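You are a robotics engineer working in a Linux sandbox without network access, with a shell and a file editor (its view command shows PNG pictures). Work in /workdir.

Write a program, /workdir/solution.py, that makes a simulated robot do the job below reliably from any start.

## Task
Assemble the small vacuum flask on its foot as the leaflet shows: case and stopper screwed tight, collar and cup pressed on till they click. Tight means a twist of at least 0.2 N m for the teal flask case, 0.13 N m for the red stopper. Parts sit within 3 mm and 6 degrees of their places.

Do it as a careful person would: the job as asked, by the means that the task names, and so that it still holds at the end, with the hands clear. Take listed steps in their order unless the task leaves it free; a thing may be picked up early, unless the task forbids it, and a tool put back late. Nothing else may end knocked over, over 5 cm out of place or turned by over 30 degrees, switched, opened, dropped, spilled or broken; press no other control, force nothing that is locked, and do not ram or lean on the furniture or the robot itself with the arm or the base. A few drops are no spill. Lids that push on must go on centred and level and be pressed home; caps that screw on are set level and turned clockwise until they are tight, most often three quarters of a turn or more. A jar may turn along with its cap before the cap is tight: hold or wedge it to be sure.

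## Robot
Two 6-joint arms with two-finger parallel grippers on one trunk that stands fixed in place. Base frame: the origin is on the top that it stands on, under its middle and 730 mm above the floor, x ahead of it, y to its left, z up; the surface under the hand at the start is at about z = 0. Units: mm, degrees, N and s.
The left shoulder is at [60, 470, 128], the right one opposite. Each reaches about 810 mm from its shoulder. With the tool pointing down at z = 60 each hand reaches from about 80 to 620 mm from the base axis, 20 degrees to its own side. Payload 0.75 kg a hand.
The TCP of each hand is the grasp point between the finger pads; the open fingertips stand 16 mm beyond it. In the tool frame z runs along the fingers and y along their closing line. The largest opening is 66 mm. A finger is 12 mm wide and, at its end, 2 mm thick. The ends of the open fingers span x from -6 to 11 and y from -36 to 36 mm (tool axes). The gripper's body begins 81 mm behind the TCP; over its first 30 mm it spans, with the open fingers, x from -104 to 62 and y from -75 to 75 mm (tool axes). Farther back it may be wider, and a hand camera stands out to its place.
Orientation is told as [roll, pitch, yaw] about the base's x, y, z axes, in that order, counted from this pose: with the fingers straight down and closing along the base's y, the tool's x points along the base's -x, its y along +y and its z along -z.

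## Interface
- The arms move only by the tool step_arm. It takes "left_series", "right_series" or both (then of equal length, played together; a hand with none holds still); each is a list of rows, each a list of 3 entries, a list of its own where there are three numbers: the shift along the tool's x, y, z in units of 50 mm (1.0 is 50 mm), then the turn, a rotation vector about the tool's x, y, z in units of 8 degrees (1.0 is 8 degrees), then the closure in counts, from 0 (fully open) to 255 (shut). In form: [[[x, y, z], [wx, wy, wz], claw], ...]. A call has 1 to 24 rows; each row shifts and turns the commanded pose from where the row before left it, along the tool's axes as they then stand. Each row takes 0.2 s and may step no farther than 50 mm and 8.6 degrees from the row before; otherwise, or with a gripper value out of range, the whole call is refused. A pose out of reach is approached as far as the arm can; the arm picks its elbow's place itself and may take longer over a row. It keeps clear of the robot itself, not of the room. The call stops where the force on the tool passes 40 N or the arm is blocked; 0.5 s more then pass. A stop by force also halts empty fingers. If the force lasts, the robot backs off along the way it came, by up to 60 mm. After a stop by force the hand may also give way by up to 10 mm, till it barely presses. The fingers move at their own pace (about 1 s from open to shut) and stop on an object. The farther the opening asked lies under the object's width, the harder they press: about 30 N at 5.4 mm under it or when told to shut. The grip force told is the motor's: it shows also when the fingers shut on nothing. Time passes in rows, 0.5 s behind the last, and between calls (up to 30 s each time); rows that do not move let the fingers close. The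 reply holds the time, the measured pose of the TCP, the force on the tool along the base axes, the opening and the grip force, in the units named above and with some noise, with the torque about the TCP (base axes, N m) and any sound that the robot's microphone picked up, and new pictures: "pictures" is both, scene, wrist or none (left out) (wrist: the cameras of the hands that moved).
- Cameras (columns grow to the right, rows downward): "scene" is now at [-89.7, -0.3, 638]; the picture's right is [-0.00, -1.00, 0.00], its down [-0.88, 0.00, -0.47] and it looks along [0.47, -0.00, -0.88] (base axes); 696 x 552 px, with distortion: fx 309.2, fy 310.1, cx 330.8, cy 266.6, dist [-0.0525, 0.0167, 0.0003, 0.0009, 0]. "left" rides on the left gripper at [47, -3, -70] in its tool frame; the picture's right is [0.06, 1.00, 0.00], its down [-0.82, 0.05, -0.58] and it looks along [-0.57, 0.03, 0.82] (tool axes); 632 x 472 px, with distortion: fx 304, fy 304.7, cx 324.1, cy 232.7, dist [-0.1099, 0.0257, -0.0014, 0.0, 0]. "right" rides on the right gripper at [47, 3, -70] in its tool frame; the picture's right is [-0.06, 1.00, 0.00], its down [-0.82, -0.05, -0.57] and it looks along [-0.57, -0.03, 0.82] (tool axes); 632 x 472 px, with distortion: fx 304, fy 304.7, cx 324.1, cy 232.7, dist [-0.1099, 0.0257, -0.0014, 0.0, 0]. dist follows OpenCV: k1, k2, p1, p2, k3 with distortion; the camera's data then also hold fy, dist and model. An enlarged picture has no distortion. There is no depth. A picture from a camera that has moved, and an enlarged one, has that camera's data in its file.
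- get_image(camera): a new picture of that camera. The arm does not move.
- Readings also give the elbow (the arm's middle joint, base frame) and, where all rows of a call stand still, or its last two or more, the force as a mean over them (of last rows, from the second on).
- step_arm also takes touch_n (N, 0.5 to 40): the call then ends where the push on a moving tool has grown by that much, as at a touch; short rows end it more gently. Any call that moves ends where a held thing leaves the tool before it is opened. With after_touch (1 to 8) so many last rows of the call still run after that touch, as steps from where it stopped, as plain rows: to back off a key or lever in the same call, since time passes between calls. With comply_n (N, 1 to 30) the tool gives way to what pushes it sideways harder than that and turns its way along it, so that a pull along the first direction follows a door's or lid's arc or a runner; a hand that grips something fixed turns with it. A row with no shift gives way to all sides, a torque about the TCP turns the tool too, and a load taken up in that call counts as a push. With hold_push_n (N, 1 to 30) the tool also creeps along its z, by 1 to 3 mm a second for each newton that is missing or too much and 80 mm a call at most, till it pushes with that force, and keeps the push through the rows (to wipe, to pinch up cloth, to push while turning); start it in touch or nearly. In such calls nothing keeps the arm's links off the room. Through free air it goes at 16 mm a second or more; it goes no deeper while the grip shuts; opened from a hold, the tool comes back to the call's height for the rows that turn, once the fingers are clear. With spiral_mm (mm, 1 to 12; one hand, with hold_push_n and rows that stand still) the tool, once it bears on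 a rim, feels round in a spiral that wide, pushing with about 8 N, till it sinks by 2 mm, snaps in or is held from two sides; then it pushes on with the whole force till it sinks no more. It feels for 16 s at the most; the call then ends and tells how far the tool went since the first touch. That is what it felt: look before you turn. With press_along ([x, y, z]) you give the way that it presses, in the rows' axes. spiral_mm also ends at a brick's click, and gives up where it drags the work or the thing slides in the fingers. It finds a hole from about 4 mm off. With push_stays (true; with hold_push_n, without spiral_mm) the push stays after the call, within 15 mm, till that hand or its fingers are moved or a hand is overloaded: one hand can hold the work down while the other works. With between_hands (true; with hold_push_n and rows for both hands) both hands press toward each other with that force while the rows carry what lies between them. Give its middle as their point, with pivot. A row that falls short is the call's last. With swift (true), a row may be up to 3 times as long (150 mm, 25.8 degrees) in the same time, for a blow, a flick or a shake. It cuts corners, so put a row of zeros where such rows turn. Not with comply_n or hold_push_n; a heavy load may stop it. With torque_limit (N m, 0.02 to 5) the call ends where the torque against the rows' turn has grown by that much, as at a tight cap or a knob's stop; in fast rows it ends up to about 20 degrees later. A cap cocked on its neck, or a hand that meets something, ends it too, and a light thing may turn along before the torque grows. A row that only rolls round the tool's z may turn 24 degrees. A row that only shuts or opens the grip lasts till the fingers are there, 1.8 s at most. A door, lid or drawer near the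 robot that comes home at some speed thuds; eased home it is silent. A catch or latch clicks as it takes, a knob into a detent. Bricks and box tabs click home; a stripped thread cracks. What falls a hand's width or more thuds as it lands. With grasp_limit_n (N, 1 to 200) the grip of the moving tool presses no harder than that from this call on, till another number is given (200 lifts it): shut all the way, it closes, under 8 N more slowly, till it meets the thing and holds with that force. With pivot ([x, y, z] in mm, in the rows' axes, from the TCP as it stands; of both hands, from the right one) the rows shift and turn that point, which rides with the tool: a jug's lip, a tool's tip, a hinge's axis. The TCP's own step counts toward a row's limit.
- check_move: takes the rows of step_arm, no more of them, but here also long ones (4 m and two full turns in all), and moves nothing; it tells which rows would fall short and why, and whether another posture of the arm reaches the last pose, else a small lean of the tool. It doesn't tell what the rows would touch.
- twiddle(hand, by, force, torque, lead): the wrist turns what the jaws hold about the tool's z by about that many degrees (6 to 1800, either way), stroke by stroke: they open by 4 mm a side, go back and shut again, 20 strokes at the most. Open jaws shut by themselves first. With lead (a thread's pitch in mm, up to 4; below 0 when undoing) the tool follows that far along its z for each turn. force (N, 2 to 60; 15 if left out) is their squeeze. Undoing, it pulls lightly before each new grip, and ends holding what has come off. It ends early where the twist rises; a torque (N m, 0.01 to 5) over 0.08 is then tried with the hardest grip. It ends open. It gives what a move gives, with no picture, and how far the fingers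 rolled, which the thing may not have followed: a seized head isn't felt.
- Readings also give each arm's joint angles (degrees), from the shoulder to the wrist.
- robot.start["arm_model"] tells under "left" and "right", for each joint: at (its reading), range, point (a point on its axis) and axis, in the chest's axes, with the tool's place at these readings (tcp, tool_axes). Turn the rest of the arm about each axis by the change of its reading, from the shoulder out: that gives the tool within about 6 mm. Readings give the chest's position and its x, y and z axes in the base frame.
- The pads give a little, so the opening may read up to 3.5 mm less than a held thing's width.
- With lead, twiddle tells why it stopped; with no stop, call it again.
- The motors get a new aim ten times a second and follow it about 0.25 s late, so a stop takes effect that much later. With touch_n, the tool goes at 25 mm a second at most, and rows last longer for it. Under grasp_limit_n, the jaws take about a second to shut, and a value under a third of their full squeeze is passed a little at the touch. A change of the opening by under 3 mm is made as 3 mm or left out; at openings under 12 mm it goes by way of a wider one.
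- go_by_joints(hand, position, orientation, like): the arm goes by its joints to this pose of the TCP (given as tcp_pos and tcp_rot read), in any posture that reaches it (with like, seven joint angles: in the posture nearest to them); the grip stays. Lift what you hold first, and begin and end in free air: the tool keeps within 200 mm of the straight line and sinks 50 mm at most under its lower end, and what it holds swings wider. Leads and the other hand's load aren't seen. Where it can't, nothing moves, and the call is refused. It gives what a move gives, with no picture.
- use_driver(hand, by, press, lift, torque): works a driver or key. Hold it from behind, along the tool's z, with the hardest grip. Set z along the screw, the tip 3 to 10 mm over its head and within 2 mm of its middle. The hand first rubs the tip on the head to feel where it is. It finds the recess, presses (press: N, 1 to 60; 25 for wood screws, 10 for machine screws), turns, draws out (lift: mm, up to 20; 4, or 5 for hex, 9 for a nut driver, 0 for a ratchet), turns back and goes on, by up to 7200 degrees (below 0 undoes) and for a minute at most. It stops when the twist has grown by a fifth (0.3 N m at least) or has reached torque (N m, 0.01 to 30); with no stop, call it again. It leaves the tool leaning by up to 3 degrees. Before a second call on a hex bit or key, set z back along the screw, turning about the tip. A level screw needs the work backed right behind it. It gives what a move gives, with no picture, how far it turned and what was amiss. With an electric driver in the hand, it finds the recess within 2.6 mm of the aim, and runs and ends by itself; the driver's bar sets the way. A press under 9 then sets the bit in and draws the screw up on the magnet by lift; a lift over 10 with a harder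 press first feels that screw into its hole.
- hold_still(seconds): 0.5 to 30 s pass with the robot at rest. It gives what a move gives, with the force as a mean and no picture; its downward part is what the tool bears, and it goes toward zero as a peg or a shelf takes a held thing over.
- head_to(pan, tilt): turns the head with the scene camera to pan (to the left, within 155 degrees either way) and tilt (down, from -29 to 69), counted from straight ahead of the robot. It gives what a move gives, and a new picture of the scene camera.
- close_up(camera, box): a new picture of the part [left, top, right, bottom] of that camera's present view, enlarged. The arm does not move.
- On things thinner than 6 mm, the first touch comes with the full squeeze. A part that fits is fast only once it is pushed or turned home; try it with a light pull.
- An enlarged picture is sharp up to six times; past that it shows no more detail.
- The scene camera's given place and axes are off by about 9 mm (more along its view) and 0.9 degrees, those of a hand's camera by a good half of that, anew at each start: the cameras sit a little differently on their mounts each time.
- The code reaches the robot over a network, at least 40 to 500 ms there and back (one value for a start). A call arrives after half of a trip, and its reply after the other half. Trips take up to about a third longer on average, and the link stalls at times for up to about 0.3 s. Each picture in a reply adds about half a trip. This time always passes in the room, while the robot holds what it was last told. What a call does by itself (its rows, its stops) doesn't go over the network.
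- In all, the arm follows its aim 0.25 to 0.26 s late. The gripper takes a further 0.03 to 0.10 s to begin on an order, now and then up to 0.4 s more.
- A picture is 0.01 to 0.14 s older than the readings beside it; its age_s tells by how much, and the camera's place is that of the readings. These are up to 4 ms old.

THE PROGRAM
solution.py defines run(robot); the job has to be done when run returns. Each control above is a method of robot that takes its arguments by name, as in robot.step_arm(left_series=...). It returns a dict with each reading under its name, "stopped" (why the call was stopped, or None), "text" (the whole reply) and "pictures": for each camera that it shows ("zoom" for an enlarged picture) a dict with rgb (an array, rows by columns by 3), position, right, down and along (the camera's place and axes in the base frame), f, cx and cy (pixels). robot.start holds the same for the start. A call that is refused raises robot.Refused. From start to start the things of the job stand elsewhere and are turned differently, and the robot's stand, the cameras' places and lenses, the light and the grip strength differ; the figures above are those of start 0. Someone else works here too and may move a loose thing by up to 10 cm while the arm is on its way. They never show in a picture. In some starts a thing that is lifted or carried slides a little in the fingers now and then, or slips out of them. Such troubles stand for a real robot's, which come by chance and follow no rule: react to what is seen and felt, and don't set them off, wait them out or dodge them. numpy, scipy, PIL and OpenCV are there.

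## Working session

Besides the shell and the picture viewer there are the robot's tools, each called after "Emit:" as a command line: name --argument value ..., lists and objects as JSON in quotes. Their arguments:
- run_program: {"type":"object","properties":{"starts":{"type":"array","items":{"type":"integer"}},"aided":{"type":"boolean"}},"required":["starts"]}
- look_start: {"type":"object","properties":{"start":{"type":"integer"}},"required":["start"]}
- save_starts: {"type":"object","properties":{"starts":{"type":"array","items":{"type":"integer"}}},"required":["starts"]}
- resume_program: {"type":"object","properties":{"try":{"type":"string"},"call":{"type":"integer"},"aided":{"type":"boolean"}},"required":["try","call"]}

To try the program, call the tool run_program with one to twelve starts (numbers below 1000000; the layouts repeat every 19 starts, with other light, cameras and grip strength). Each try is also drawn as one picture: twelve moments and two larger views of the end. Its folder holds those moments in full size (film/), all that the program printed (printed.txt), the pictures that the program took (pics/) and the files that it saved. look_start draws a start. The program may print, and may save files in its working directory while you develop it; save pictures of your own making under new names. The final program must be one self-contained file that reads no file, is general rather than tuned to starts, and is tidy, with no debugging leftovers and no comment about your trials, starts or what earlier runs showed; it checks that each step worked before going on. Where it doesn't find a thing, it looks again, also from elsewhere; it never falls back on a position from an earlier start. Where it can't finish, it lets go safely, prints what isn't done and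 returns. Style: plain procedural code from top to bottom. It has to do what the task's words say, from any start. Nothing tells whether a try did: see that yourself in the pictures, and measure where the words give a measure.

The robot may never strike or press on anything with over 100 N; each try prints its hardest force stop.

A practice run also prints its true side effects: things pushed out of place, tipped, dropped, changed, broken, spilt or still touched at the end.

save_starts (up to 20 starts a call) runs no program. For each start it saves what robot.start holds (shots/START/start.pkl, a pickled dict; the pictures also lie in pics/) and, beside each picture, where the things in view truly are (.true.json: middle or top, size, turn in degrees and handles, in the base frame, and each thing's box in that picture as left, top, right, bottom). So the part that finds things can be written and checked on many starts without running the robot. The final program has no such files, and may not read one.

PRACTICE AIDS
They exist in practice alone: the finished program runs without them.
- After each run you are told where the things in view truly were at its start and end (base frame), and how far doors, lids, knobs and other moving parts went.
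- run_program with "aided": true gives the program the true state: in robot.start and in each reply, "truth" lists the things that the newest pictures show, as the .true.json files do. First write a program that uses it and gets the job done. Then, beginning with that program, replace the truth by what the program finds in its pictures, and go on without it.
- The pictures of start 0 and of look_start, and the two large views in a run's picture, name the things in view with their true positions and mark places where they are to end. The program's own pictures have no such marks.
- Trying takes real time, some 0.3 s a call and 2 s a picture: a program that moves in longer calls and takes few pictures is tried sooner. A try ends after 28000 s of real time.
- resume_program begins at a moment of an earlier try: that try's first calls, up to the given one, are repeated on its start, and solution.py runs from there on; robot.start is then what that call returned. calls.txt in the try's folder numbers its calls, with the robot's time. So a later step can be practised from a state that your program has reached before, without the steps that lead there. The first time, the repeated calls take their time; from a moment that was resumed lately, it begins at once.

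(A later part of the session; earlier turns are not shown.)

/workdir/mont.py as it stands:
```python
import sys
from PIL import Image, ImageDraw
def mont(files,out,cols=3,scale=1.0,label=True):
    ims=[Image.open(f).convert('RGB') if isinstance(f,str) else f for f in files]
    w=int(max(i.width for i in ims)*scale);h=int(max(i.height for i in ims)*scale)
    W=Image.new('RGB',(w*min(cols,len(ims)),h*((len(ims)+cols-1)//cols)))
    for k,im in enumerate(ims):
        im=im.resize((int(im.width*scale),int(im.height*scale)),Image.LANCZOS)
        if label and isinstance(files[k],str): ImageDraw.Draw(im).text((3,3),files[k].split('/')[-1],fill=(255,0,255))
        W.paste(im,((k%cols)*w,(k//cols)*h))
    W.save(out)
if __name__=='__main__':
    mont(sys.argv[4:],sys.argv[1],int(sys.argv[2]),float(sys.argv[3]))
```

```bash
cd /workdir; cat src/50_motion.py src/60_plan.py
```

```text
# ---------------------------------------------------------------- moving

def require(condition, trouble):
    """Break off the present attempt where something has not worked."""
    if not condition:
        raise RuntimeError(trouble)


def act(job, control, **arguments):
    """Call one of the robot's controls, take in its readings and see that nothing was lost."""
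    reply = getattr(job.robot, control)(**arguments)
    take_readings(job, reply)
    heard = reply.get("heard") or ""
    job.clicks += heard.count("snap") - heard.count("pop")
    for hand in HANDS:
        part = load_of(job, hand)
        shut = job.opening[hand] < job.held_width - 5
        if part and (shut or "left the tool" in str(reply["stopped"])):
            lose(job, part)
            job.aim[hand] = None
            raise RuntimeError(f"the {part} slipped out of the fingers")
    return reply


def photograph(job, hand):
    still = {hand + "_series": [[[0, 0, 0], [0, 0, 0], job.claw[hand]]]}
    reply = act(job, "step_arm", pictures="wrist", **still)
    return prepared(reply["pictures"][hand], hand + " camera")


def enlarged(job, camera, box):
    return job.robot.close_up(camera=camera, box=[int(edge) for edge in box])["pictures"]["zoom"]


def joint_lag(hand, joints):
    """How far the joints sag from their aim, and how far friction holds them to either side."""
    loads = joint_loads(hand, joints)
    return (loads * [0, 0.63, 0.35, 0.5, 0.5, 0],
            np.array([0.13, 0.05, 0.05, 0.2, 0.22, 0.22]) + abs(loads) * [0, 0.42, 0.33, 0, 0, 0])


def take_aim(job, hand):
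    """Give the arm a known aim again, just where it stands."""
    joints = job.joints[hand] - joint_lag(hand, job.joints[hand])[0]
    tool = link_poses(hand, joints)[6]
    with warnings.catch_warnings():
        warnings.simplefilter("ignore")
        turn = Rotation.from_matrix((tool @ inv(DOWN))[:3, :3]).as_euler("xyz", degrees=True)
    act(job, "go_by_joints", hand=hand, position=tool[:3, 3].tolist(), orientation=turn.tolist(),
        like=np.insert(joints, 2, 0).tolist())
    job.aim[hand] = tool


def send_rows(job, hand, steps, **options):
    """Send shifts and turns of the aim."""
    for first in range(0, len(steps), 24):
        chunk = steps[first:first + 24]
        rows = [[(step[:3] / 50).tolist(), (step[3:] / 8).tolist(), job.claw[hand]] for step in chunk]
        reply = act(job, "step_arm", **{hand + "_series": rows}, **options)
        feeling = "hold_push_n" in options or "torque_limit" in options
        if reply["stopped"] or feeling:
            job.aim[hand] = None
        require(feeling or not reply["stopped"], f"the {hand} arm was stopped: {reply['stopped']}")
        if job.aim[hand] is not None:
            for step in chunk:
                job.aim[hand] = nudged(job.aim[hand], step)


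def follow(job, hand, path):
    """Lead the joints through these readings, aiming off by their sag and friction."""
    joints = job.joints[hand]
    sag, friction = joint_lag(hand, joints)
    aim = job.aim[hand]
    if aim is None:
        aim = link_poses(hand, joints - sag)[6]
    ahead = joints_for(hand, aim) - joints + sag
    pull = np.clip(ahead / friction, -1, 1)
    rest = ahead - pull * friction
    steps = []
    for target in path:
        pull = np.clip(pull + (target - joints) / 0.15, -1, 1)
        rest = rest * np.exp(-norm(target - joints) / 40)
        joints = target
        sag, friction = joint_lag(hand, joints)
        new_aim = link_poses(hand, joints - sag + pull * friction + rest)[6]
        whole = gap(aim, new_aim)
        count = int(max(norm(whole[:3]) / 40, norm(whole[3:]) / 8.3)) + 1
        between = [nudged(aim, whole * k / count) for k in range(count + 1)]
        steps += [gap(a, b) for a, b in zip(between, between[1:])]
        aim = new_aim
    send_rows(job, hand, steps)


def slide_to(job, hand, goal, pace=10):
    """Move the tool in a straight line, by so many mm a row."""
    start = where(job, hand)
    whole = gap(start, goal)
    count = int(max(norm(whole[:3]) / pace, norm(whole[3:]) / 6)) + 1
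    follow(job, hand, [reading_for(job, hand, nudged(start, whole * (k + 1) / count))
                       for k in range(count)])


def settle(job, hand, goal, point=(0, 0, 0), within=1.5):
    """Bring the tool to a pose, till a point that rides with it is there or it bears on something."""
    for _ in range(6):
        slide_to(job, hand, goal)
        miss = apply(goal, point) - apply(where(job, hand), point)
        if norm(miss) < within or miss[2] < 0 and push(job, hand) > 7:
            break


def centre(job, hand, point, target, within):
    """Bring a point of the tool over a target by the wrist alone, whose joints stick least."""
    for _ in range(12):
        joints, place = job.joints[hand], apply(where(job, hand), point)
        miss = (target - place)[:2]
        if norm(miss) < within:
            break
        wrist = np.eye(6)[3:]
        slope = np.array([apply(tool_at(job, hand, joints + turn), point) - place for turn in wrist])
        turns = slope[:, :2] @ np.linalg.solve(slope[:, :2].T @ slope[:, :2] + np.eye(2), miss)
        follow(job, hand, [joints + turns @ wrist])


def push(job, hand):
    """How hard the tool is pushed upward."""
    return job.reply[hand + "_ft_force"][2]


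def sink(job, hand, depth):
    """Move straight down from where the tool is, so that no joint turns back."""
    slide_to(job, hand, lifted(where(job, hand), -depth), 6)


def joint_path(hand, start, goal, pace):
    """Evenly spaced joint readings from one posture to another."""
    tools = [link_poses(hand, joints)[6] for joints in np.linspace(start, goal, 7)]
    steps = [gap(a, b) for a, b in zip(tools, tools[1:])]
    count = int(6 * max(max(norm(s[:3]) / pace, norm(s[3:]) / 7.5) for s in steps)) + 1
    return list(np.linspace(start, goal, count + 1)[1:])


def set_jaws(job, hand, opening, **options):
    job.claw[hand] = int(np.clip(255 * (1 - opening / 66), 0, 255))
    send_rows(job, hand, [np.zeros(6)] * 2, **options)


# ---------------------------------------------------------------- keeping clear

@lru_cache(maxsize=None)
def hand_points(opening):
    """Points on the gripper's faces in the tool frame, and which are on the fingers' ends."""
    sections = np.vstack([np.linspace(a, b, 3, endpoint=False) for a, b in zip(FINGER, FINGER[1:])])
    points = [(x, side * (opening / 2 + y), z) for z, x0, x1, thick in sections
              for x in (x0, (x0 + x1) / 2, x1) for y in (0, thick) for side in (-1, 1)]
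    for low, high in PALM:
        grid = product(*(np.linspace(a, b, int((b - a) / 22) + 2) for a, b in zip(low, high)))
        points += [point for point in grid if ((point == low) | (point == high)).any()]
    return np.array(points), np.array(points)[:, 2] > -60


def cylinder(start, end, radius):
    axis = np.subtract(end, start)
    pose = frame(start)
    pose[:3, :3] = Rotation.align_vectors([axis], [(0, 0, 1)])[0].as_matrix()
    return inv(pose), radius, norm(axis)


def other_hand(hand):
    return HANDS[hand == "left"]


def surroundings(job, hand, touched=()):
    """What a hand has to keep clear of, mostly as cylinders; its finger ends may meet `touched`."""
    other = other_hand(hand)
    elbow, wrist = (link[:3, 3] for link in link_poses(other, job.joints[other])[2:4])
    solids = [(*cylinder(*piece), np.inf, False) for piece in (*TRUNK, (elbow, wrist, 45))]
    blocks = [(inv(where(job, other)), hand_boxes(job.opening[other]))]
    load = np.zeros((0, 3))
    for name in PROFILE:
        if name in job.pose and job.parent[name] == hand:
            load = apply(job.pose[name], hull_points(name))
        elif name in job.pose:
            pose = where(job, name)
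            solids.append((inv(pose), RADIUS[name], HEIGHT[name], np.inf, name in touched))
            if name == "foot":
                solids.append((inv(pose), 46, 15, np.inf, False))
                blocks.append((inv(pose), np.r_[PLATE[:1], NEXT_DOOR]))
            if name == "case":
                top = middle(name, pose)[2] + (47 if abs(pose[2, 2]) > 0.9 else 25)
                solids.append((inv(pose @ frame((0, 0, 52))), 53, 80, top, name in touched))
    into, radius, length, top, allowed = map(np.array, zip(*solids))
    return SimpleNamespace(into=into, radius=radius[:, None], length=length[:, None],
                           top=top[:, None], allowed=allowed, blocks=blocks, load=load,
                           leaflet=job.leaflet, opening=round(job.opening[hand]))


def clearance(hand, joints, room):
    """The least distance of an arm and its load from the surroundings."""
    links = link_poses(hand, joints)
    local, ends = hand_points(room.opening)
    forearm = apply(links[2], [(x, 0, 0) for x in range(0, 301, 50)])
    points = np.r_[apply(links[6], np.r_[local, room.load]), forearm]
    ends = np.r_[ends, np.ones(len(room.load), bool), np.zeros(len(forearm), bool)]
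    x, y, z = (room.into[:, :3, :3] @ points.T + room.into[:, :3, 3:]).transpose(1, 0, 2)
    beside, beyond = np.sqrt(x * x + y * y) - room.radius, abs(z - room.length / 2) - room.length / 2
    away = np.maximum(np.maximum(beside, beyond), points[:, 2] - room.top)
    away[np.ix_(room.allowed, ends)] = np.inf
    away = np.minimum(away.min(0), points[:, 2] + 2 * ends)
    for into, boxes in room.blocks:
        local = apply(into, points).T
        outside = np.maximum(boxes[:, 0, :, None] - local, local - boxes[:, 1, :, None])
        away = np.minimum(away, outside.max(1).min(0))
    if room.leaflet is not None:
        x, y, z = apply(inv(room.leaflet), points).T
        _, half, high = LEAFLET[2]
        away = np.minimum(away, np.max([0.34 * z - 0.94 * x, abs(y) - half, z - high], 0))
    away[-len(forearm):] -= 35
    return away.min()


def awkwardness(job, hand, tool, room, least=3):
    """How unfit a pose of the tool is: near to things or joint limits. Infinite if impossible."""
    joints = joints_for(hand, tool)
    if (joints < JOINT_LOW - 5).any() or (joints > JOINT_HIGH + 5).any():
        return np.inf
    reading = reading_for(job, hand, tool)
    spare = np.minimum(reading - JOINT_LOW, JOINT_HIGH - reading)
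    if spare.min() < 0:
        return np.inf
    free = clearance(hand, joints, room)
    if free < least:
        return np.inf
    return (3 * np.exp(-free / 8) + np.exp(-spare / [3, 5, 10, 10, 12, 8]).sum()
            + (abs(joints[3]) + abs(joints[5])) / 600)


def travel(job, hand, tool):
    """Bring the tool to a pose through free air, by a short way that is clear."""
    if job.aim[hand] is None:
        take_aim(job, hand)
    room = surroundings(job, hand)
    stations = [job.joints[hand], reading_for(job, hand, tool)]
    for pose, up, back in product((where(job, hand), tool), (50, 120, 200, 280), (0, 100, 200)):
        home = (SHOULDER[hand] + [100, 0, 0] - pose[:3, 3]) * [1, 1, 0]
        joints = reading_for(job, hand, frame(home / norm(home) * back + [0, 0, up]) @ pose)
        stations.append(np.clip(joints, JOINT_LOW, JOINT_HIGH))
    places = np.array([link_poses(hand, joints)[6][:3, 3] for joints in stations])

    def free(joints):
        return clearance(hand, joints + joint_errors(hand, joints, job.errors[hand]), room)

    at_ends = np.array([free(joints) for joints in stations[:2]])

    def toll(a, b):
        """What a leg costs beyond its length, for passing nearer to things than is wanted."""
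        lack = 0
        for joints in joint_path(hand, stations[a], stations[b], 30):
            from_ends = norm(link_poses(hand, joints)[6][:3, 3] - places[:2], axis=1)
            lack = max(lack, min(30, *(at_ends - 3 + 0.15 * from_ends)) - free(joints))
            if lack > 10:
                return np.inf
        return 60 * lack

    costs, checked = norm(places[:, None] - places, axis=2) + 30, set()
    while True:
        lengths, onward = dijkstra(costs, indices=1, return_predecessors=True)
        require(lengths[0] < np.inf, f"no way is clear for the {hand} arm")
        legs = [(0, onward[0])]
        while legs[-1][1] != 1:
            legs.append((legs[-1][1], onward[legs[-1][1]]))
        if checked.issuperset(legs):
            break
        for a, b in set(legs) - checked:
            costs[b, a] += toll(a, b)
        checked.update(legs)
    follow(job, hand, [joints for a, b in legs
                       for joints in joint_path(hand, stations[a], stations[b], 35)])


def park(job, hand):
    """Raise a hand in front of its own shoulder, out of the scene camera's way."""
    tool = frame((250, SHOULDER[hand][1], 280)) @ DOWN
    if norm(gap(where(job, hand), tool)) > 15:
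        travel(job, hand, tool)


# ---------------------------------------------------------------- choosing grasps

# Where a part may be taken, best first: the height of the pads on it, the lowest that the
# fingertips may reach, the width between the pads, and how far beside the axis they close.
# The seal would squash, so it is taken by its wall.
HOLDS = {"cushion": [(15, 12, 40, 0)], "ring": [(6, 2, 51, 0)],
         "seal": [(9.5, 3.5, 9, 14.5), (9.5, 3.5, 9, -14.5)],
         "collar": [(19, 12.5, 49, 0)], "stopper": [(22, 14.5, 37, 0)], "cup": [(33, 18, 59, 0)],
         "liner": [(105, 0, 47, 0), (116, 0, 47, 0), (88, 0, 47, 0), (141, 130, 29.5, 0)],
         "case": [(142, 0, 59, 0), (167, 158, 45, 0)]}
SQUEEZE = {"cushion": 4, "liner": 25, "ring": 10, "seal": 10, "case": 200, "collar": 15,
           "stopper": 15, "cup": 15}
# The heights at which a part is taken across its whole width, just to shift it or turn it over.
WAISTS = {"cushion": (6, 13), "liner": (40, 70, 105), "ring": (3, 7), "seal": (3, 7),
          "case": (35, 142), "collar": (14, 18), "stopper": (17, 23), "cup": (20, 33)}
ON_EDGE = (70, 75, 80, 90)


def new_grasp(part, point, tilt, beyond, **rest):
    """A grasp with the fingertips so far beyond a point of the part; its tool is in that frame."""
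    tool = frame(point) @ leaning(tilt) @ frame((0, 0, beyond) - PAD)
    return SimpleNamespace(part=part, tool=tool, tilt=tilt, **rest)


def placing_grasps(part):
    """The grasps with which a part can be put into its seat."""
    tilts = (10, 0, 20, -20, 30, -30, 40, -40, 50, -50)
    if part in LONG:
        tilts = (-70, -50, -60, -80, -90, -100, -30, 0, 60, 70, 80, 90)
    for (rank, hold), tight, tilt in product(enumerate(HOLDS[part]), (0, 1), tilts):
        height, lowest, width, beside = hold
        drop, lean = np.cos(np.radians(tilt)), abs(np.sin(np.radians(tilt)))
        beyond = min(6 if tight else 14, (height - lowest - 5 * lean) / max(drop, 0.1))
        yield new_grasp(part, (0, beside, height), tilt, beyond, width=width, shut=0,
                        opening=min(66, round(width) + (10 if tight else 18)),
                        back=90 if part in LONG else HEIGHT[part] - lowest + 35,
                        cost=abs(tilt - tilts[0]) / (25 if part == "cup" else 60) + 0.7 * rank + 1.5 * tight)


def shifting_grasps(part):
    """Grasps from any side, for a part that has to be laid out anew."""
    width = 2 * RADIUS[part]
    for height, beyond, tilt in product(WAISTS[part], (10, 5, 2), range(-180, 180, 5)):
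        yield new_grasp(part, (0, 0, height), tilt, beyond, width=width,
                        shut=width - 5 if part == "seal" else 0,
                        opening=min(66, round(width) + 16), back=35 + width / 2 + beyond,
                        cost=3 / beyond)


def on_stack(job, part, pose):
    return norm((pose - seat_of(job, part))[:2, 3]) < 15 and pose[2, 3] > 12


def rise(job, part, pose):
    """How far a part has to be lifted from a pose to be free."""
    if on_stack(job, part, pose):
        return max(10, seat_of(job, part)[2, 3] + SEAT[part][3] + 15 - pose[2, 3])
    return 35


def room_at(job, hand, part, pose):
    """The surroundings of an empty hand that works on a part in this pose."""
    trial = imagined(job)
    put(trial, part, None, pose, np.zeros(6))
    stack = ["foot", *stacked(job)] if on_stack(job, part, pose) else []
    return surroundings(trial, hand, [part, *stack])


def best_turn(job, hand, pose, grip, room, back, up):
    """The least awkward turn of a grip about a part's axis, with room to draw back and to lift."""
    best = np.inf, None
    for turn in range(0, 360, 10):
        tool = spun(pose, turn) @ grip
        cost = 4 * abs(tool[2, 1]) if tool[2, 3] > 100 or tool[2, 2] < -0.3 else np.inf
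        if cost < best[0]:
            cost += awkwardness(job, hand, tool, room) / 2
        if cost < best[0]:
            cost += sum(awkwardness(job, hand, other, room)
                        for other in (backed(hand, tool, back), lifted(tool, up))) / 2
        if cost < best[0]:
            best = cost, turn
    return best


def ways_to_reach(job, part, grasps, up, hands=HANDS):
    """Those of the grasps that reach a part where it rests, with hand and turn; the best first."""
    pose, ways = where(job, part), []
    rooms = {hand: room_at(job, hand, part, pose) for hand in hands}
    for grasp, hand in product(grasps, hands):
        rooms[hand].opening = grasp.opening
        cost, turn = best_turn(job, hand, pose, grasp.tool, rooms[hand], grasp.back, up)
        if turn is not None:
            failures = [other for other in job.failed if other and other.part == part
                        and other.hand == hand and abs(other.tilt - grasp.tilt) < 15]
            cost += 0.3 * len(failures) ** 2
            ways.append(SimpleNamespace(**dict(vars(grasp), hand=hand, turn=turn,
                                               cost=grasp.cost + cost)))
    return sorted(ways, key=lambda grasp: grasp.cost)


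def best_way(job, part, ways, goal):
    """The one of these grasps by which a part is best set down at the goal, if any."""
    rooms = {hand: room_at(job, hand, part, goal) for hand in HANDS}
    best, up = (np.inf, None), rise(job, part, goal)
    for grasp in ways:
        if grasp.cost < best[0]:
            rooms[grasp.hand].opening = grasp.opening
            cost, _ = best_turn(job, grasp.hand, goal, grasp.tool, rooms[grasp.hand], 45, up)
            if grasp.cost + cost < best[0]:
                best = grasp.cost + cost, grasp
    return best[1]


def way_to_seat(job, part):
    """The best grasp that takes a part from where it rests straight to its seat, if any."""
    pose = where(job, part)
    if part in LONG or tilt_of(pose) < 30:
        ways = ways_to_reach(job, part, placing_grasps(part), rise(job, part, pose))
        return best_way(job, part, ways, seat_of(job, part))
    return None


def spare_places(job, part, tilt):
    """Poses in which a part can be set down with room around it, those in easy reach first."""
    others = [apply(where(job, name), solid_points(name))
              for name in PROFILE if name in job.pose and name != part]
    others = np.vstack(others + [apply(where(job, "foot"), box_corners(PLATE[0]))])
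    side = np.sign(where(job, part)[1, 3])
    spots = sorted(product(range(160, 401, 40), range(-440, 441, 40), [0]),
                   key=lambda spot: norm(np.subtract(spot, (300, 240 * side, 0))))
    rest, points = on_table(part, tilt), solid_points(part)
    for spot, turn in product(spots, range(0, 360, 45) if tilt else [0]):
        pose = frame(spot, (0, 0, turn)) @ rest
        if norm(apply(pose, points)[:, None, :2] - others[:, :2], axis=2).min() > 45:
            yield pose


def clears_table(grasp, pose):
    """Whether the hand stays over the table when it holds a part in this pose."""
    points, ends = hand_points(grasp.opening)
    return any((apply(spun(pose, turn) @ grasp.tool, points)[:, 2] + 2 * ends).min() > 3
               for turn in (0, 90, 180, 270))


def way_to_table(job, part):
    """A grasp and a pose on the table that bring a part nearer to its seat.

    What lies upside down can't be righted in one go: it is first set on its edge.
    """
    pose, usual = where(job, part), RESTS[part][0]
    ways = ways_to_reach(job, part, shifting_grasps(part), rise(job, part, pose))
    require(ways, f"neither hand can take the {part} where it lies")
    for tilt in (usual, *(tilt for tilt in ON_EDGE if tilt < tilt_of(pose) - 30), tilt_of(pose)):
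        rest = lifted(on_table(part, tilt), -1)
        fitting = [grasp for grasp in ways if clears_table(grasp, rest)][:20]
        for place in islice(spare_places(job, part, tilt), 40 if fitting else 0):
            grasp = best_way(job, part, fitting, place)
            trial = imagined(job)
            put(trial, part, None, place, np.zeros(6))
            if grasp and (tilt != usual or way_to_seat(trial, part)):
                return grasp, place
    raise RuntimeError(f"the {part} can't be brought to its seat from how it lies")


def from_above(job, part, depth, opening, tilts):
    """A grasp down a part's axis, with the fingertips this far below its top."""
    grasps = [new_grasp(part, (-PAD[0], 0, HEIGHT[part] - depth), tilt, 0, opening=opening, back=45,
                        cost=abs(tilt) / max(tilts)) for tilt in tilts]
    ways = ways_to_reach(job, part, grasps, 0)
    require(ways, f"neither hand reaches the {part} from above")
    return ways[0]


def from_beside(job, hand, part, height):
    """A grasp that holds a part of the stack and leaves the room above it to the other hand."""
    grasps = [new_grasp(part, (0, 0, height), tilt, 8, opening=66, back=55, cost=abs(tilt + 90) / 30)
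              for tilt in (-100, -90, -80, -70)]
    ways = ways_to_reach(job, part, grasps, 0, [hand])
    require(ways, f"the {hand} hand does not reach the {part} from beside")
    return ways[0]
```

```bash
cd /workdir; cat src/70_look.py src/80_steps.py
```

```text
# ---------------------------------------------------------------- looking

def find_fingers(job, hand):
    """Learn how the camera sits on a hand from where it sees the open fingers."""
    job.lens[hand] = prepared(job.robot.start["pictures"][hand], hand + " camera")
    measure(job, job.lens[hand], hand)


def aim_head(job):
    """Turn the scene camera to the table, and divide its view of the work area in four."""
    picture = act(job, "head_to", pan=0, tilt=63)["pictures"]["scene"]
    put(job, "scene camera", None, camera_pose(picture), [7, 7, 10, 1, 1, 1])
    job.lens["scene"] = picture
    pixels = project(picture, apply(inv(camera_pose(picture)), table_grid(40)))
    pixels = np.clip(pixels, 0, np.array(picture["rgb"].shape[1::-1]) - 1)
    low, size = pixels.min(0), np.ptp(pixels, axis=0)
    job.tiles = [np.r_[low + size * corner, low + size * np.add(corner, 0.52)]
                 for corner in product((0, 0.48), repeat=2)]


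def overview(job, focus=750):
    """One sharp picture of the work area, put together from enlarged parts."""
    tiles = [enlarged(job, "scene", box) for box in job.tiles]
    spans = [(np.array([(0, 0), tile["rgb"].shape[1::-1]]) - [tile["cx"], tile["cy"]]) / tile["f"]
             for tile in tiles]
    low, high = np.min(spans, (0, 1)) * focus, np.max(spans, (0, 1)) * focus
    width, height = (high - low).astype(int)
    rgb = np.zeros((height, width, 3), np.uint8)
    for tile in tiles:
        k = focus / tile["f"]
        shift = np.array([(k, 0, -low[0] - k * tile["cx"]), (0, k, -low[1] - k * tile["cy"])])
        cv2.warpAffine(tile["rgb"], shift, (width, height), rgb, borderMode=cv2.BORDER_TRANSPARENT)
    return prepared(dict(rgb=rgb, f=focus, cx=-low[0], cy=-low[1]), "scene camera")


def look_closer(job, part):
    """Make sure which way up a fallen part lies, in a much enlarged picture."""
    lens = job.lens["scene"]
    centre = project(lens, apply(inv(where(job, "scene camera")), middle(part, where(job, part))))
    centre = np.clip(centre, 80, np.array(lens["rgb"].shape[1::-1]) - 81)
    picture = enlarged(job, "scene", np.r_[centre - 80, centre + 80])
    search(job, prepared(picture, "scene camera"), [part])


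def locate(job, picture):
    """Find the things whose place is not known or has changed."""
    wanted = [name for name in COLOUR if name not in job.pose]
    for part in PARTS:
        if part in job.pose and job.parent[part] is None:
            loosen(job, part, [2, 2, 0, 0, 0, 2])
            if not measure(job, picture, part):
                wanted.append(part)
    search(job, picture, wanted)
    for part in wanted:
        if part in job.upset and part in job.pose:
            look_closer(job, part)
        elif part in job.upset and part == PARTS[len(job.done)]:
            put_in_seat(job, part, SEAT[part][2])
            inside = apply(where(job, part), solid_points(part))
            if sample(job, picture, of_colour(tints(job, picture), part), inside).mean() < 0.5:
                forget(job, part)


def survey(job):
    """See from the head where the loose things are, and whether the stack still stands."""
    picture = overview(job)
    locate(job, picture)
    stack = stacked(job)
    for part in stack:
        fast = part in job.done and "case" in job.done
        if fast or track(job, picture, part, [2, 2, 2, 2, 2, 0]) or seen_closely(job, part):
            break
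        print(f"The {part} has left its place.")
        lose(job, part)
    if stacked(job) != stack:
        locate(job, picture)


def observe(job, hand, names):
    """Take a picture with a hand's camera and measure these things. Gives those it showed."""
    picture = photograph(job, hand)
    seen = []
    for name in names:
        if name == "foot":
            found = measure(job, picture, name)
        elif job.parent[name] == hand:
            found = track(job, picture, name, [3, 1, 3, 3, 8, 3])
        elif job.parent[name] is None:
            found = track(job, picture, name, [3, 3, 0.5, 1, 1, 2])
        else:
            found = track(job, picture, name, [0.7, 0.7, 0.5, 2, 2, 0])
        if found:
            seen.append(name)
    return seen


def viewing(point, tilt, heading, distance):
    """The pose of a tool whose camera sees the point between the fingers from this far."""
    return frame(point) @ leaning(tilt, heading) @ frame((0.375 * distance - 47, 0, 70 - 0.927 * distance))


def views_of(job, hand, point, distance):
    """The poses from which a hand can view a point with room to spare, the easiest first."""
    room = surroundings(job, hand)
    tools = [viewing(point, tilt, heading, distance)
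             for tilt in (20, -10, -35, -65) for heading in range(0, 360, 20)]
    costs = np.array([awkwardness(job, hand, tool, room, 30) for tool in tools])
    return [tools[i] for i in costs.argsort() if costs[i] < np.inf]


def seen_closely(job, name):
    """Whether a hand's camera shows a thing where it is believed to be."""
    for hand in HANDS:
        for tool in views_of(job, hand, apply(where(job, name), (0, 0, HEIGHT[name])), 170)[:1]:
            travel(job, hand, tool)
            seen = observe(job, hand, [name])
            park(job, hand)
            if seen:
                return True
    return False


def hunt(job, name):
    """Search the table with the hands' cameras for a thing that the head does not see."""
    spots = list(product((400, 250, 80), (0, 200, -200, 400, -400)))
    if name in job.last:
        last = job.last[name][:2]
        spots = [last] + sorted(spots, key=lambda spot: norm(spot - last))
    for (x, y), far_side in product(spots, (False, True)):
        hand = HANDS[bool(y < 0) != far_side]
        for tool in views_of(job, hand, (x, y, 0), 380)[:1]:
            set_jaws(job, hand, 66)
            travel(job, hand, tool)
            search(job, photograph(job, hand), [name])
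            park(job, hand)
        if name in job.pose:
            return
    raise RuntimeError(f"the {name} is nowhere to be seen")


def calibrate(job, hand):
    """Learn an arm's errors by viewing the plate from postures that differ much."""
    visited, seen = [], []

    def novelty(tool):
        joints = reading_for(job, hand, tool)
        return min([norm((joints - other) * [3, 3, 3, 1, 1, 0.5]) for other in visited], default=0)

    doubt_arm(job, hand)
    for distance in (330, 200, 200, 200, 200, 200):
        views = views_of(job, hand, middle("foot", where(job, "foot")), distance)
        if views:
            travel(job, hand, max(views, key=novelty))
            seen += observe(job, hand, ["foot"])
            visited.append(job.joints[hand])
    park(job, hand)
    require(len(seen) > 3, f"the {hand} camera did not make out the plate")
    job.calibrated.append(hand)


def showing(job, hand, tool, name):
    """How much of a thing's upper end the hand's camera would see from a pose of the tool."""
    viewer = hand + " camera"
    trial = copy(job)
    trial.joints = {**job.joints, hand: reading_for(job, hand, tool)}
    points, _ = visible_edges(trial, viewer, name)
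    points = points[points[:, 2] > HEIGHT[name] - 25]
    pose = inv(where(trial, viewer)) @ where(trial, name)
    return in_picture(job.lens[hand], pose, points, 15).sum()


def peek(job, hand, tool, name):
    """Go to a pose near this one from which the camera sees a thing past the hand's load."""
    room = surroundings(job, hand)
    best = 0, None
    for shift in product(range(-90, 91, 30), range(-90, 91, 30), (15, 40, 70)):
        view = frame(shift) @ tool
        worth = np.exp(-norm(shift) / 150)
        if worth * 250 > best[0] and awkwardness(job, hand, view, room, 8) < np.inf:
            worth *= showing(job, hand, view, name)
            if worth > best[0]:
                best = worth, view
    if best[1] is not None:
        travel(job, hand, best[1])


# ---------------------------------------------------------------- taking and placing

def approach(job, grasp):
    """Bring the open fingers round a part, looking at it twice on the way."""
    hand, part = grasp.hand, grasp.part

    def tool():
        return spun(where(job, part), grasp.turn) @ grasp.tool

    def look():
        if not observe(job, hand, [part]):
            if not on_stack(job, part, where(job, part)):
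                forget(job, part)
            raise RuntimeError(f"the {part} is not where it was")

    job.grasp = grasp
    set_jaws(job, hand, grasp.opening)
    travel(job, hand, backed(hand, tool(), grasp.back))
    loosen(job, part, [2, 2, 0, 0, 0, 1])
    look()
    settle(job, hand, backed(hand, tool(), max(grasp.back - 22, 15)), within=2.5)
    look()
    slide_to(job, hand, lifted(tool(), 1.5))
    settle(job, hand, tool(), within=1.2)


def pick(job, grasp):
    """Take a part from where it rests and lift it."""
    hand, part = grasp.hand, grasp.part
    approach(job, grasp)
    set_jaws(job, hand, grasp.shut, grasp_limit_n=SQUEEZE[part])
    job.held_width = job.opening[hand]
    require(0.7 * grasp.width < job.held_width < grasp.width + 3, f"the fingers missed the {part}")
    up = rise(job, part, where(job, part))
    held = inv(where(job, hand)) @ spun(where(job, part), grasp.turn)
    held[1, 3] -= apply(held, grasp.tool[:3, 3])[1]
    put(job, part, hand, held, [0.5, 0.5, 0.4, 1, 1, 1.5])
    observe(job, hand, [part])
    slide_to(job, hand, lifted(where(job, hand), up))
    require(observe(job, hand, [part]), f"the {part} sits badly in the fingers")


def release(job, hand, opening):
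    """Let go of what a hand holds, and draw the fingers back from it."""
    part = load_of(job, hand)
    if part and push(job, hand) > 5:
        take_aim(job, hand)
    if part:
        put(job, part, None, where(job, part), [1, 1, 1, 1.5, 1.5, 0.1])
    set_jaws(job, hand, opening)
    slide_to(job, hand, backed(hand, where(job, hand), 45))


def turn_at(job, grasp, goal):
    """The turn about its axis with which the held part is best set down at a goal, if any."""
    room = room_at(job, grasp.hand, grasp.part, goal)
    room.opening = grasp.opening
    return best_turn(job, grasp.hand, goal, inv(job.pose[grasp.part]), room, 45,
                     rise(job, grasp.part, goal))[1]


def lower(job, hand, part, goal, height, within):
    """Lower a held part to this height over a goal, or till it bears. Gives the height left."""

    def left():
        return where(job, part)[2, 3] - goal[2, 3]

    stalls = 0
    for _ in range(30):
        if left() < height + 0.7 or stalls == 2 or push(job, hand) > 9:
            break
        if not stalls and left() > SEAT[part][2] + 3:
            centre(job, hand, job.pose[part][:3, 3], goal[:3, 3], within)
        before = left()
        sink(job, hand, np.clip((before - height) / 4, np.clip(before - height, 1.5, 3), 12))
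        stalls = stalls + 1 if before - left() < 1 and push(job, hand) > 2.5 else 0
    return left()


def lay_out(job, grasp, *wished):
    """Set a held part down on the table: as wished, or else as well as the hand can."""
    hand, part = grasp.hand, grasp.part
    others = (islice(spare_places(job, part, tilt), 40) for tilt in (RESTS[part][0], *ON_EDGE, 180))
    for place in chain(wished, *others):
        turn = turn_at(job, grasp, lifted(place, 4))
        if turn is not None:
            tool = spun(place, turn) @ inv(job.pose[part])
            travel(job, hand, lifted(tool, 30))
            observe(job, hand, [part])
            lower(job, hand, part, place, 0, 10)
            release(job, hand, grasp.opening)
            park(job, hand)
            lose(job, part)
            return
    raise RuntimeError(f"there is no place to put the {part} down")


def insert(job, grasp):
    """Bring a held part into its seat and let go of it."""
    hand, part = grasp.hand, grasp.part
    _, _, loose, free = SEAT[part]
    turn = turn_at(job, grasp, seat_of(job, part))
    require(turn is not None, f"the {part} can't be brought to its seat as it is held")

    def tool(height):
        return lifted(spun(seat_of(job, part), turn) @ inv(job.pose[part]), height)

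    def look():
        seen = observe(job, hand, [part, "foot", *job.done[-2:]])
        require(part in seen, f"the {part} sits badly in the fingers")
        return seen

    def down(height, within):
        return lower(job, hand, part, seat_of(job, part), height, within)

    top = ["foot", *job.done][-1]
    for _ in range(3):
        peek(job, hand, tool(free + 5), top)
        require({"foot", *job.done[-2:]} & set(look()), f"the {top} is not where it was")
        travel(job, hand, tool(free + 20))
        settle(job, hand, tool(free + 13), job.pose[part][:3, 3], 2.5)
        down(free + 5, 1.2)
        look()
        if tilt_of(where(job, part)) > 2.5:
            settle(job, hand, tool(free + 8), job.pose[part][:3, 3], 2.5)
        down(free + 1.5, 0.8)
        centre(job, hand, job.pose[part][:3, 3], seat_of(job, part)[:3, 3], 1 if part in LONG else 0.5)
        if part == "case" and down(110, 1.5) < 115:
            look()
            slide_to(job, hand, tool(25), 8)
            look()
        # The finger inside the seal can meet the liner's rim before the seal is down.
        if down(loose - 1, 1.2) < loose + (7.5 if part == "seal" else 5.5):
            release(job, hand, grasp.opening)
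            inspect(job, hand, part, loose)
            return
        slide_to(job, hand, lifted(where(job, hand), rise(job, part, where(job, part))))
    raise RuntimeError(f"the {part} does not go into its seat")


def is_seated(job, part, height):
    """Whether a part is level, centred and no higher than this over its seat."""
    pose = where(job, part)
    x, y, z = (pose - seat_of(job, part))[:3, 3]
    return np.hypot(x, y) < 2.5 and z < height + 2.8 and tilt_of(pose) < 4.5


def inspect(job, hand, part, height):
    """See that a part which was let go of rests in its seat, at about this height."""
    picture = photograph(job, hand)
    measure(job, picture, "foot")
    put_in_seat(job, part, height)
    if not track(job, picture, part, [3, 3, 4, 8, 8, 0]):
        require(seen_closely(job, part), f"the {part} is not in its seat")
    require(is_seated(job, part, height), f"the {part} sits askew")


# ---------------------------------------------------------------- making fast

# For the screwed parts: how deep the fingers reach down them, the jaws' opening, their
# squeeze, and the twist (N m) to end at.
SCREWED = {"case": (11, 62, 28, 0.3), "stopper": (9, 50, 20, 0.22)}
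# How many catches have to have clicked in when a part is done.
CLICKS = {"collar": 1, "stopper": 1, "cup": 2}


def turn_down(job, hand, rows, pace, torque):
    """Turn what the fingers hold clockwise under a light push. True where the twist ended it."""
    for _ in range(0, rows, 20):
        steps = [np.array([0, 0, 0, 0, 0, pace])] * 20
        send_rows(job, hand, steps, hold_push_n=3, torque_limit=torque)
        if job.reply["stopped"]:
            return "torque" in job.reply["stopped"]
    return False


def press(job, hand, force, **options):
    downward = (-where(job, hand)[2, :3]).tolist()
    send_rows(job, hand, [np.zeros(6)] * 10, hold_push_n=force, press_along=downward, **options)


def hold_collar(job, hand):
    """Grip the collar from the side and keep it down, as it would turn with the stopper."""
    approach(job, from_beside(job, hand, "collar", 11))
    set_jaws(job, hand, 0, grasp_limit_n=20)
    require(job.opening[hand] > 40, "the fingers missed the collar")
    press(job, hand, 3, push_stays=True)


def screw(job, grasp, squeeze, strokes, lowest=-np.inf):
    """Turn a part, stroke by stroke, till it is this low or its twist stops even a slow turn."""
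    hand, part, clicks = grasp.hand, grasp.part, job.clicks
    torque, tight = SCREWED[part][3], False
    approach(job, grasp)
    for _ in range(strokes):
        joints = job.joints[hand]
        wound = np.r_[joints[:5], -160 * JOINT_SIGN[hand][5]]
        follow(job, hand, joint_path(hand, joints, wound, 35))
        loosen(job, part, [0.5, 0.5, 3, 0.3, 0.3, 0])
        observe(job, hand, ["foot", part])
        pose = upright(part, where(job, part))
        if pose[2, 3] < SEAT[part][1] + lowest:
            break
        tool = spun(pose, grasp.turn) @ grasp.tool
        rolled = inv(tool) @ where(job, hand)
        settle(job, hand, spun(tool, np.degrees(np.arctan2(rolled[1, 0], rolled[0, 0]))), within=1)
        set_jaws(job, hand, 0, grasp_limit_n=squeeze)
        require(job.opening[hand] > grasp.opening - 25, f"the fingers missed the {part}")
        tight = turn_down(job, hand, 60, 5, torque) and turn_down(job, hand, 20, 1, torque)
        take_aim(job, hand)
        set_jaws(job, hand, grasp.opening)
        if tight or job.clicks < clicks:
            break
    release(job, hand, grasp.opening)
    require(job.clicks >= clicks, "the collar has sprung loose")
    return tight


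def tighten(job, part):
    """Screw a part tight. The stopper is first run down lightly, so as not to cock the collar."""
    depth, opening, squeeze, _ = SCREWED[part]
    grasp = from_above(job, part, depth, opening, (0, 1.5, 3))
    hand, helper = grasp.hand, other_hand(grasp.hand)
    if part == "stopper":
        screw(job, grasp, 8, 4, 1.5)
        park(job, hand)
        hold_collar(job, helper)
    require(screw(job, grasp, squeeze, 8), f"the {part} does not get tight")
    if part == "stopper":
        release(job, helper, 66)
    inspect(job, hand, part, 0)


def press_home(job, part):
    """Press on a part with both fingertips, harder and harder, till it clicks."""
    opening = 20 if part == "cup" else 42 if "stopper" in stacked(job) else 36
    grasp = from_above(job, part, -4, opening, (0, 10, -10, 20, -20))
    hand = grasp.hand
    approach(job, grasp)
    for force in (8, 16, 23, 30):
        if job.clicks < CLICKS[part]:
            press(job, hand, force)
    take_aim(job, hand)
    slide_to(job, hand, backed(hand, where(job, hand), 12))
    release(job, hand, 60)
    require(job.clicks >= CLICKS[part], f"the {part} did not click")
    inspect(job, hand, part, 0)
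    park(job, hand)


# ---------------------------------------------------------------- the job

def mount(job, part):
    """Take one step toward having a part home on the stack, and note it when it is."""
    if not is_seated(job, part, SEAT[part][2]):
        grasp = way_to_seat(job, part)
        if grasp is None:
            grasp, place = way_to_table(job, part)
            pick(job, grasp)
            lay_out(job, grasp, place)
            return
        pick(job, grasp)
        insert(job, grasp)
        park(job, grasp.hand)
    elif not seen_closely(job, part):
        lose(job, part)
        raise RuntimeError(f"the {part} is not in its seat")
    if job.clicks < CLICKS.get(part, 0):
        press_home(job, "collar" if part == "stopper" else part)
    if part in SCREWED:
        tighten(job, part)
    require(job.clicks >= CLICKS.get(part, 0), "the collar has sprung loose")
    job.done.append(part)


def clear_hands(job):
    """Put down what is held, open what is shut, and take both hands out of the way."""
    for hand in HANDS:
        part = load_of(job, hand)
        if part:
            pose = where(job, part)
            if on_stack(job, part, pose):
                slide_to(job, hand, lifted(where(job, hand), rise(job, part, pose)))
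            lay_out(job, job.grasp)
        elif job.claw[hand] == 255 and job.opening[hand] > 3:
            release(job, hand, job.opening[hand] + 12)
        park(job, hand)


def let_go(job):
    """As a last resort, lower what is still held till it bears, and open the fingers."""
    for hand in HANDS:
        with suppress(RuntimeError, job.robot.Refused):
            if load_of(job, hand):
                for _ in range(100):
                    if push(job, hand) > 6:
                        break
                    sink(job, hand, 4)
                release(job, hand, 66)


def run(robot):
    job = new_job(robot)
    for hand in HANDS:
        find_fingers(job, hand)
    aim_head(job)
    for _ in range(40):
        try:
            clear_hands(job)
            if len(job.failed) > 14:
                break
            survey(job)
            if len(job.done) == len(PARTS):
                print("The flask is assembled.")
                return
            if "foot" not in job.pose:
                hunt(job, "foot")
            for hand in HANDS:
                if hand not in job.calibrated:
                    calibrate(job, hand)
            part = PARTS[len(job.done)]
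            if part not in job.pose:
                hunt(job, part)
            mount(job, part)
        except Exception as trouble:
            print(f"Trouble: {trouble}.")
            job.failed.append(job.grasp)
    let_go(job)
    print("Not done: " + ", ".join(PARTS[len(job.done):]) + ".")
```

```bash
cd /workdir; cat devtools.py; cat /tmp/rp.py; cat /tmp/p1.py
```

```text
# ======== development only
import pickle,time as _time
np.set_printoptions(precision=2,suppress=True,linewidth=200)
TRUE={'cushion':'black liner cushion','liner':'silvered glass liner','ring':'orange shoulder ring','seal':'white mouth seal','case':'teal flask case','collar':'cream pouring collar','stopper':'red stopper','cup':'cream cup','foot':'flask foot'}
def say(*a):
    with open('dev.txt','a') as f: print(*a,file=f)
def truth_of(reply,name):
    t=reply.get('truth') or []
    if isinstance(t,dict): t=t.get('things',t)
    for x in t:
        if x['name']==TRUE.get(name,name): return x
def overlay(job,picture,name,fit,tag):
    im=cv2.resize(picture['rgb'],None,fx=2,fy=2,interpolation=cv2.INTER_CUBIC)
    poses={o:where(job,o) for o in (*HANDS,*job.pose)}
    for pose,col in((poses[name],(255,0,255)),(fit.pose,(0,255,0))):
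        poses[name]=pose;P,T=visible_edges(job,picture['viewer'],name,poses)
        for u in project(picture,apply(inv(poses[picture['viewer']])@pose,P)):
            if abs(u).max()<5000: cv2.circle(im,(int(round(u[0]*2+.5)),int(round(u[1]*2+.5))),1,col,-1)
    if not picture['viewer'].startswith('scene'): im=np.ascontiguousarray(im[::-1,::-1])
    cv2.putText(im,tag,(10,30),0,.9,(255,255,0),2);return im
def state_of(job):
    d={k:v for k,v in vars(job).items() if k not in('robot','reply')}
    d['lens']={h:{k:v for k,v in p.items() if k not in('rgb','smooth','ridges')} for h,p in d.get('lens',{}).items()};return d
_measure=measure;_match=match;LOUD=[0];COUNT=[0];CALLS=[0]
def match(job,picture,name):
    fit=_match(job,picture,name)
    if not LOUD[0] or picture['viewer'].startswith('scene') and picture['f']==750: return fit
    COUNT[0]+=1
    tag=f"{COUNT[0]:03d}@{CALLS[0]} {picture['viewer'][:5]} {name} share {fit.share:.2f} n {fit.count} surprise {fit.surprise:.1f}"
    t=truth_of(job.reply,name);tr=''
    if t and name in HEIGHT: tr=f"est-true {middle(name,fit.pose)-t['centre']} tilt {angle(fit.pose[:3,2],(0,0,1)):.1f}/{t['tilt']}"
    if fit.count==0: return fit
    say('   ',tag,'step',fit.step,'sd',np.sqrt((fit.slope@job.cover@fit.slope.T).diagonal()[:3]),tr)
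    if SAVE:
        cv2.imwrite(f'm{COUNT[0]:03d}_{name}.jpg',overlay(job,picture,name,fit,tag)[...,::-1],[cv2.IMWRITE_JPEG_QUALITY,80])
        pickle.dump((name,{k:v for k,v in picture.items() if k not in('smooth','ridges')},state_of(job),fit.pose,job.reply.get('truth')),open(f'm{COUNT[0]:03d}_{name}.pkl','wb'))
    return fit
SAVE=True
def measure(job,picture,name):
    LOUD[0]=1;r=_measure(job,picture,name);LOUD[0]=0;return r
def held_at(job,h):
    for n in PARTS:
        if job.parent.get(n)==h and 'foot' in job.pose and norm(where(job,n)[:2,3]-where(job,'foot')[:2,3])<15 and SEAT[n][0] in job.pose:
            return f"seat+{(where(job,n)-seat_of(job,n))[:3,3].round(1)} {angle(where(job,n)[:3,2],(0,0,1)):.1f}deg"
    return where(job,h)[:3,3].round(1)
_act=act;_enl=enlarged
def enlarged(job,camera,box):
    CALLS[0]+=1;return _enl(job,camera,box)
def act(job,control,**k):
    try: r=_act(job,control,**k)
    except job.robot.Refused as e:
        say('REFUSED',control,e);raise
    except RuntimeError:
        CALLS[0]+=1;say('LOST',CALLS[0],job.reply['stopped'],job.reply.get('heard'),[(h,where(job,h)[:3,3].round(),job.opening[h]) for h in HANDS]);raise
    CALLS[0]+=1
    if 'pictures' not in k or r['stopped']:
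        h=k.get('hand') or ('left' if 'left_series' in k else 'right')
        opts={a:(len(b) if a.endswith('series') else b) for a,b in k.items() if a not in('position','orientation','like','hand')}
        extra=[l for l in r['text'].split('\n') if not l.startswith(('left_','right_','time_s','chest','head pan','left joints allow','right joints allow')) and l.strip()]
        say(f"  #{CALLS[0]} {r['time_s']:.1f}s {control} {h[0]} {opts} at {held_at(job,h)} F {r[h+'_ft_force']} open {r[h+'_opening']} grip {r[h+'_grip_force']}",r['stopped'] or '',' | '.join(extra)[:400])
    return r
def brief(r):
    if isinstance(r,SimpleNamespace): return ' '.join(f'{k}={v:.1f}' if isinstance(v,float) else f'{k}={v}' for k,v in vars(r).items() if k!='tool')
    if isinstance(r,tuple): return [brief(x) for x in r]
    if isinstance(r,np.ndarray) and r.shape==(4,4): return f'{r[:3,3].round()} axis {r[:3,2].round(2)}'
    return r
def _traced(name):
    f=globals()[name]
    def g(job,*a,**k):
        say(f'> {name}',*[x for x in a if isinstance(x,(str,int,float,list))]);t=_time.process_time()
        r=f(job,*a,**k)
        say(f'< {name}',brief(r),f'cpu {_time.process_time()-t:.1f}')
        if name in SNAP: pickle.dump(state_of(job),open(f'state{CALLS[0]:03d}.pkl','wb'))
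        return r
    globals()[name]=g
SNAP=('survey',)
for _n in('survey','calibrate','way_to_seat','way_to_table','from_above','from_beside','hold_collar','look_closer','pick','screw','tighten','press_home','mount','lower','lay_out','insert','inspect','hunt','seen_closely'):
    if _n in globals(): _traced(_n)
def resumed(robot):
    import base64,zlib
    job=SimpleNamespace(**pickle.loads(zlib.decompress(base64.b64decode(STATE))),robot=robot,reply=robot.start);CALLS[0]=STATE_CALL
    return job
def tr(job,hand,part):
    r=job.reply;t=[truth_of(r,n) for n in(part,'foot')]
    say('     j6',job.joints[hand][5].round(1),'tcp',where(job,hand)[:3,3].round(1),'tilt',angle(where(job,hand)[:3,2],(0,0,-1)).round(1),'F',r[hand+'_ft_force'],'T',r[hand+'_torque'],[(x['centre'],x['yaw'],x['tilt']) for x in t if x],r['stopped'] or '')

_print=print
def say(*a):
    with open('dev.txt','a') as f: _print(*a,file=f)
def print(*a):
    say('!!',*a);_print(f'#{CALLS[0]}',*a)
    import sys,traceback
    if sys.exc_info()[0] not in(None,RuntimeError): _print(traceback.format_exc()[-900:])
_is_seated=is_seated
def is_seated(job,part,height):
    r=_is_seated(job,part,height);t=truth_of(job.reply,part)
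    if on_stack(job,part,where(job,part)): say('SEATED',part,height,r,(where(job,part)-seat_of(job,part))[:3,3].round(1),round(angle(where(job,part)[:3,2],(0,0,1)),1),t and (t['centre'],t['tilt']))
    return r
_turn_down=turn_down
def turn_down(job,hand,rows,pace,torque):
    r=_turn_down(job,hand,rows,pace,torque)
    t={n:truth_of(job.reply,n) for n in('stopper','collar','case','foot')}
    say('   TURN',r,'j6',job.joints[hand][5].round(1),'T',job.reply[hand+'_torque'],'helper',job.reply[other_hand(hand)+'_ft_force'],where(job,other_hand(hand))[2,3].round(1),[(n,x['centre'][2],x['yaw']) for n,x in t.items() if x])
    return r
import sys,glob,pickle; sys.path.insert(0,'/workdir')
import core
from core import *
from mont import mont
from PIL import Image
np.set_printoptions(precision=2,suppress=True,linewidth=200)
exec(open('/workdir/devtools.py').read().split('_match=match')[0])
def loadm(f):
    name,pic,state,pose,truth=pickle.load(open(f,'rb'))
    job=SimpleNamespace(**state,robot=None,reply={'truth':truth})
    return name,prepared(pic,pic['viewer']),job,pose
def crop(job,pic,name,fit,tag='',size=440):
    im=overlay(job,pic,name,fit,'');c=project(pic,apply(inv(where(job,pic['viewer']))@fit.pose,(0,0,HEIGHT.get(name,0)/2)))*2
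    if not pic['viewer'].startswith('scene'): c=np.array(im.shape[1::-1])-c
    im=Image.fromarray(im).crop(tuple(np.r_[c-size/2,c+size/2].astype(int)))
    from PIL import ImageDraw;ImageDraw.Draw(im).text((3,3),tag,fill=(255,255,0));return im
exec(open('/tmp/rp.py').read())
st=pickle.load(open(sorted(glob.glob('runs/031_start4/state*'))[4],'rb'))
job=SimpleNamespace(**st,robot=None,reply={});job.failed=[]
print(job.done,{h:job.joints[h] for h in HANDS})
g=way_to_seat(job,'ring');print(g.hand,g.tilt,g.turn,g.cost)
for w in ways_to_reach(job,'ring',placing_grasps('ring'),35)[:12]: print(w.hand,w.tilt,w.turn,round(w.cost,2))
hand=g.hand;tool=backed(hand,spun(where(job,'ring'),g.turn)@g.tool,g.back)
job.opening[hand]=66
room=surroundings(job,hand);goal=reading_for(job,hand,tool);print(goal,clearance(hand,joints_for(hand,tool),room))
for up,back in product((50,120,200,280),(0,100,200)):
    home=(SHOULDER[hand]+[100,0,0]-tool[:3,3])*[1,1,0]
    j=reading_for(job,hand,frame(home/norm(home)*back+[0,0,up])@tool)
    print(up,back,j,(j>JOINT_LOW).all() and (j<JOINT_HIGH).all(),[round(clearance(hand,q+joint_errors(hand,q,job.errors[hand]),room)) for q in joint_path(hand,goal,j,30)])
import time
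core.follow=lambda job,hand,path:[print(link_poses(hand,j)[6][:3,3].round(),round(clearance(hand,j+joint_errors(hand,j,job.errors[hand]),room))) for j in path]
job.aim[hand]=job.tool[hand];t=time.time();travel(job,hand,tool);print(time.time()-t)
```

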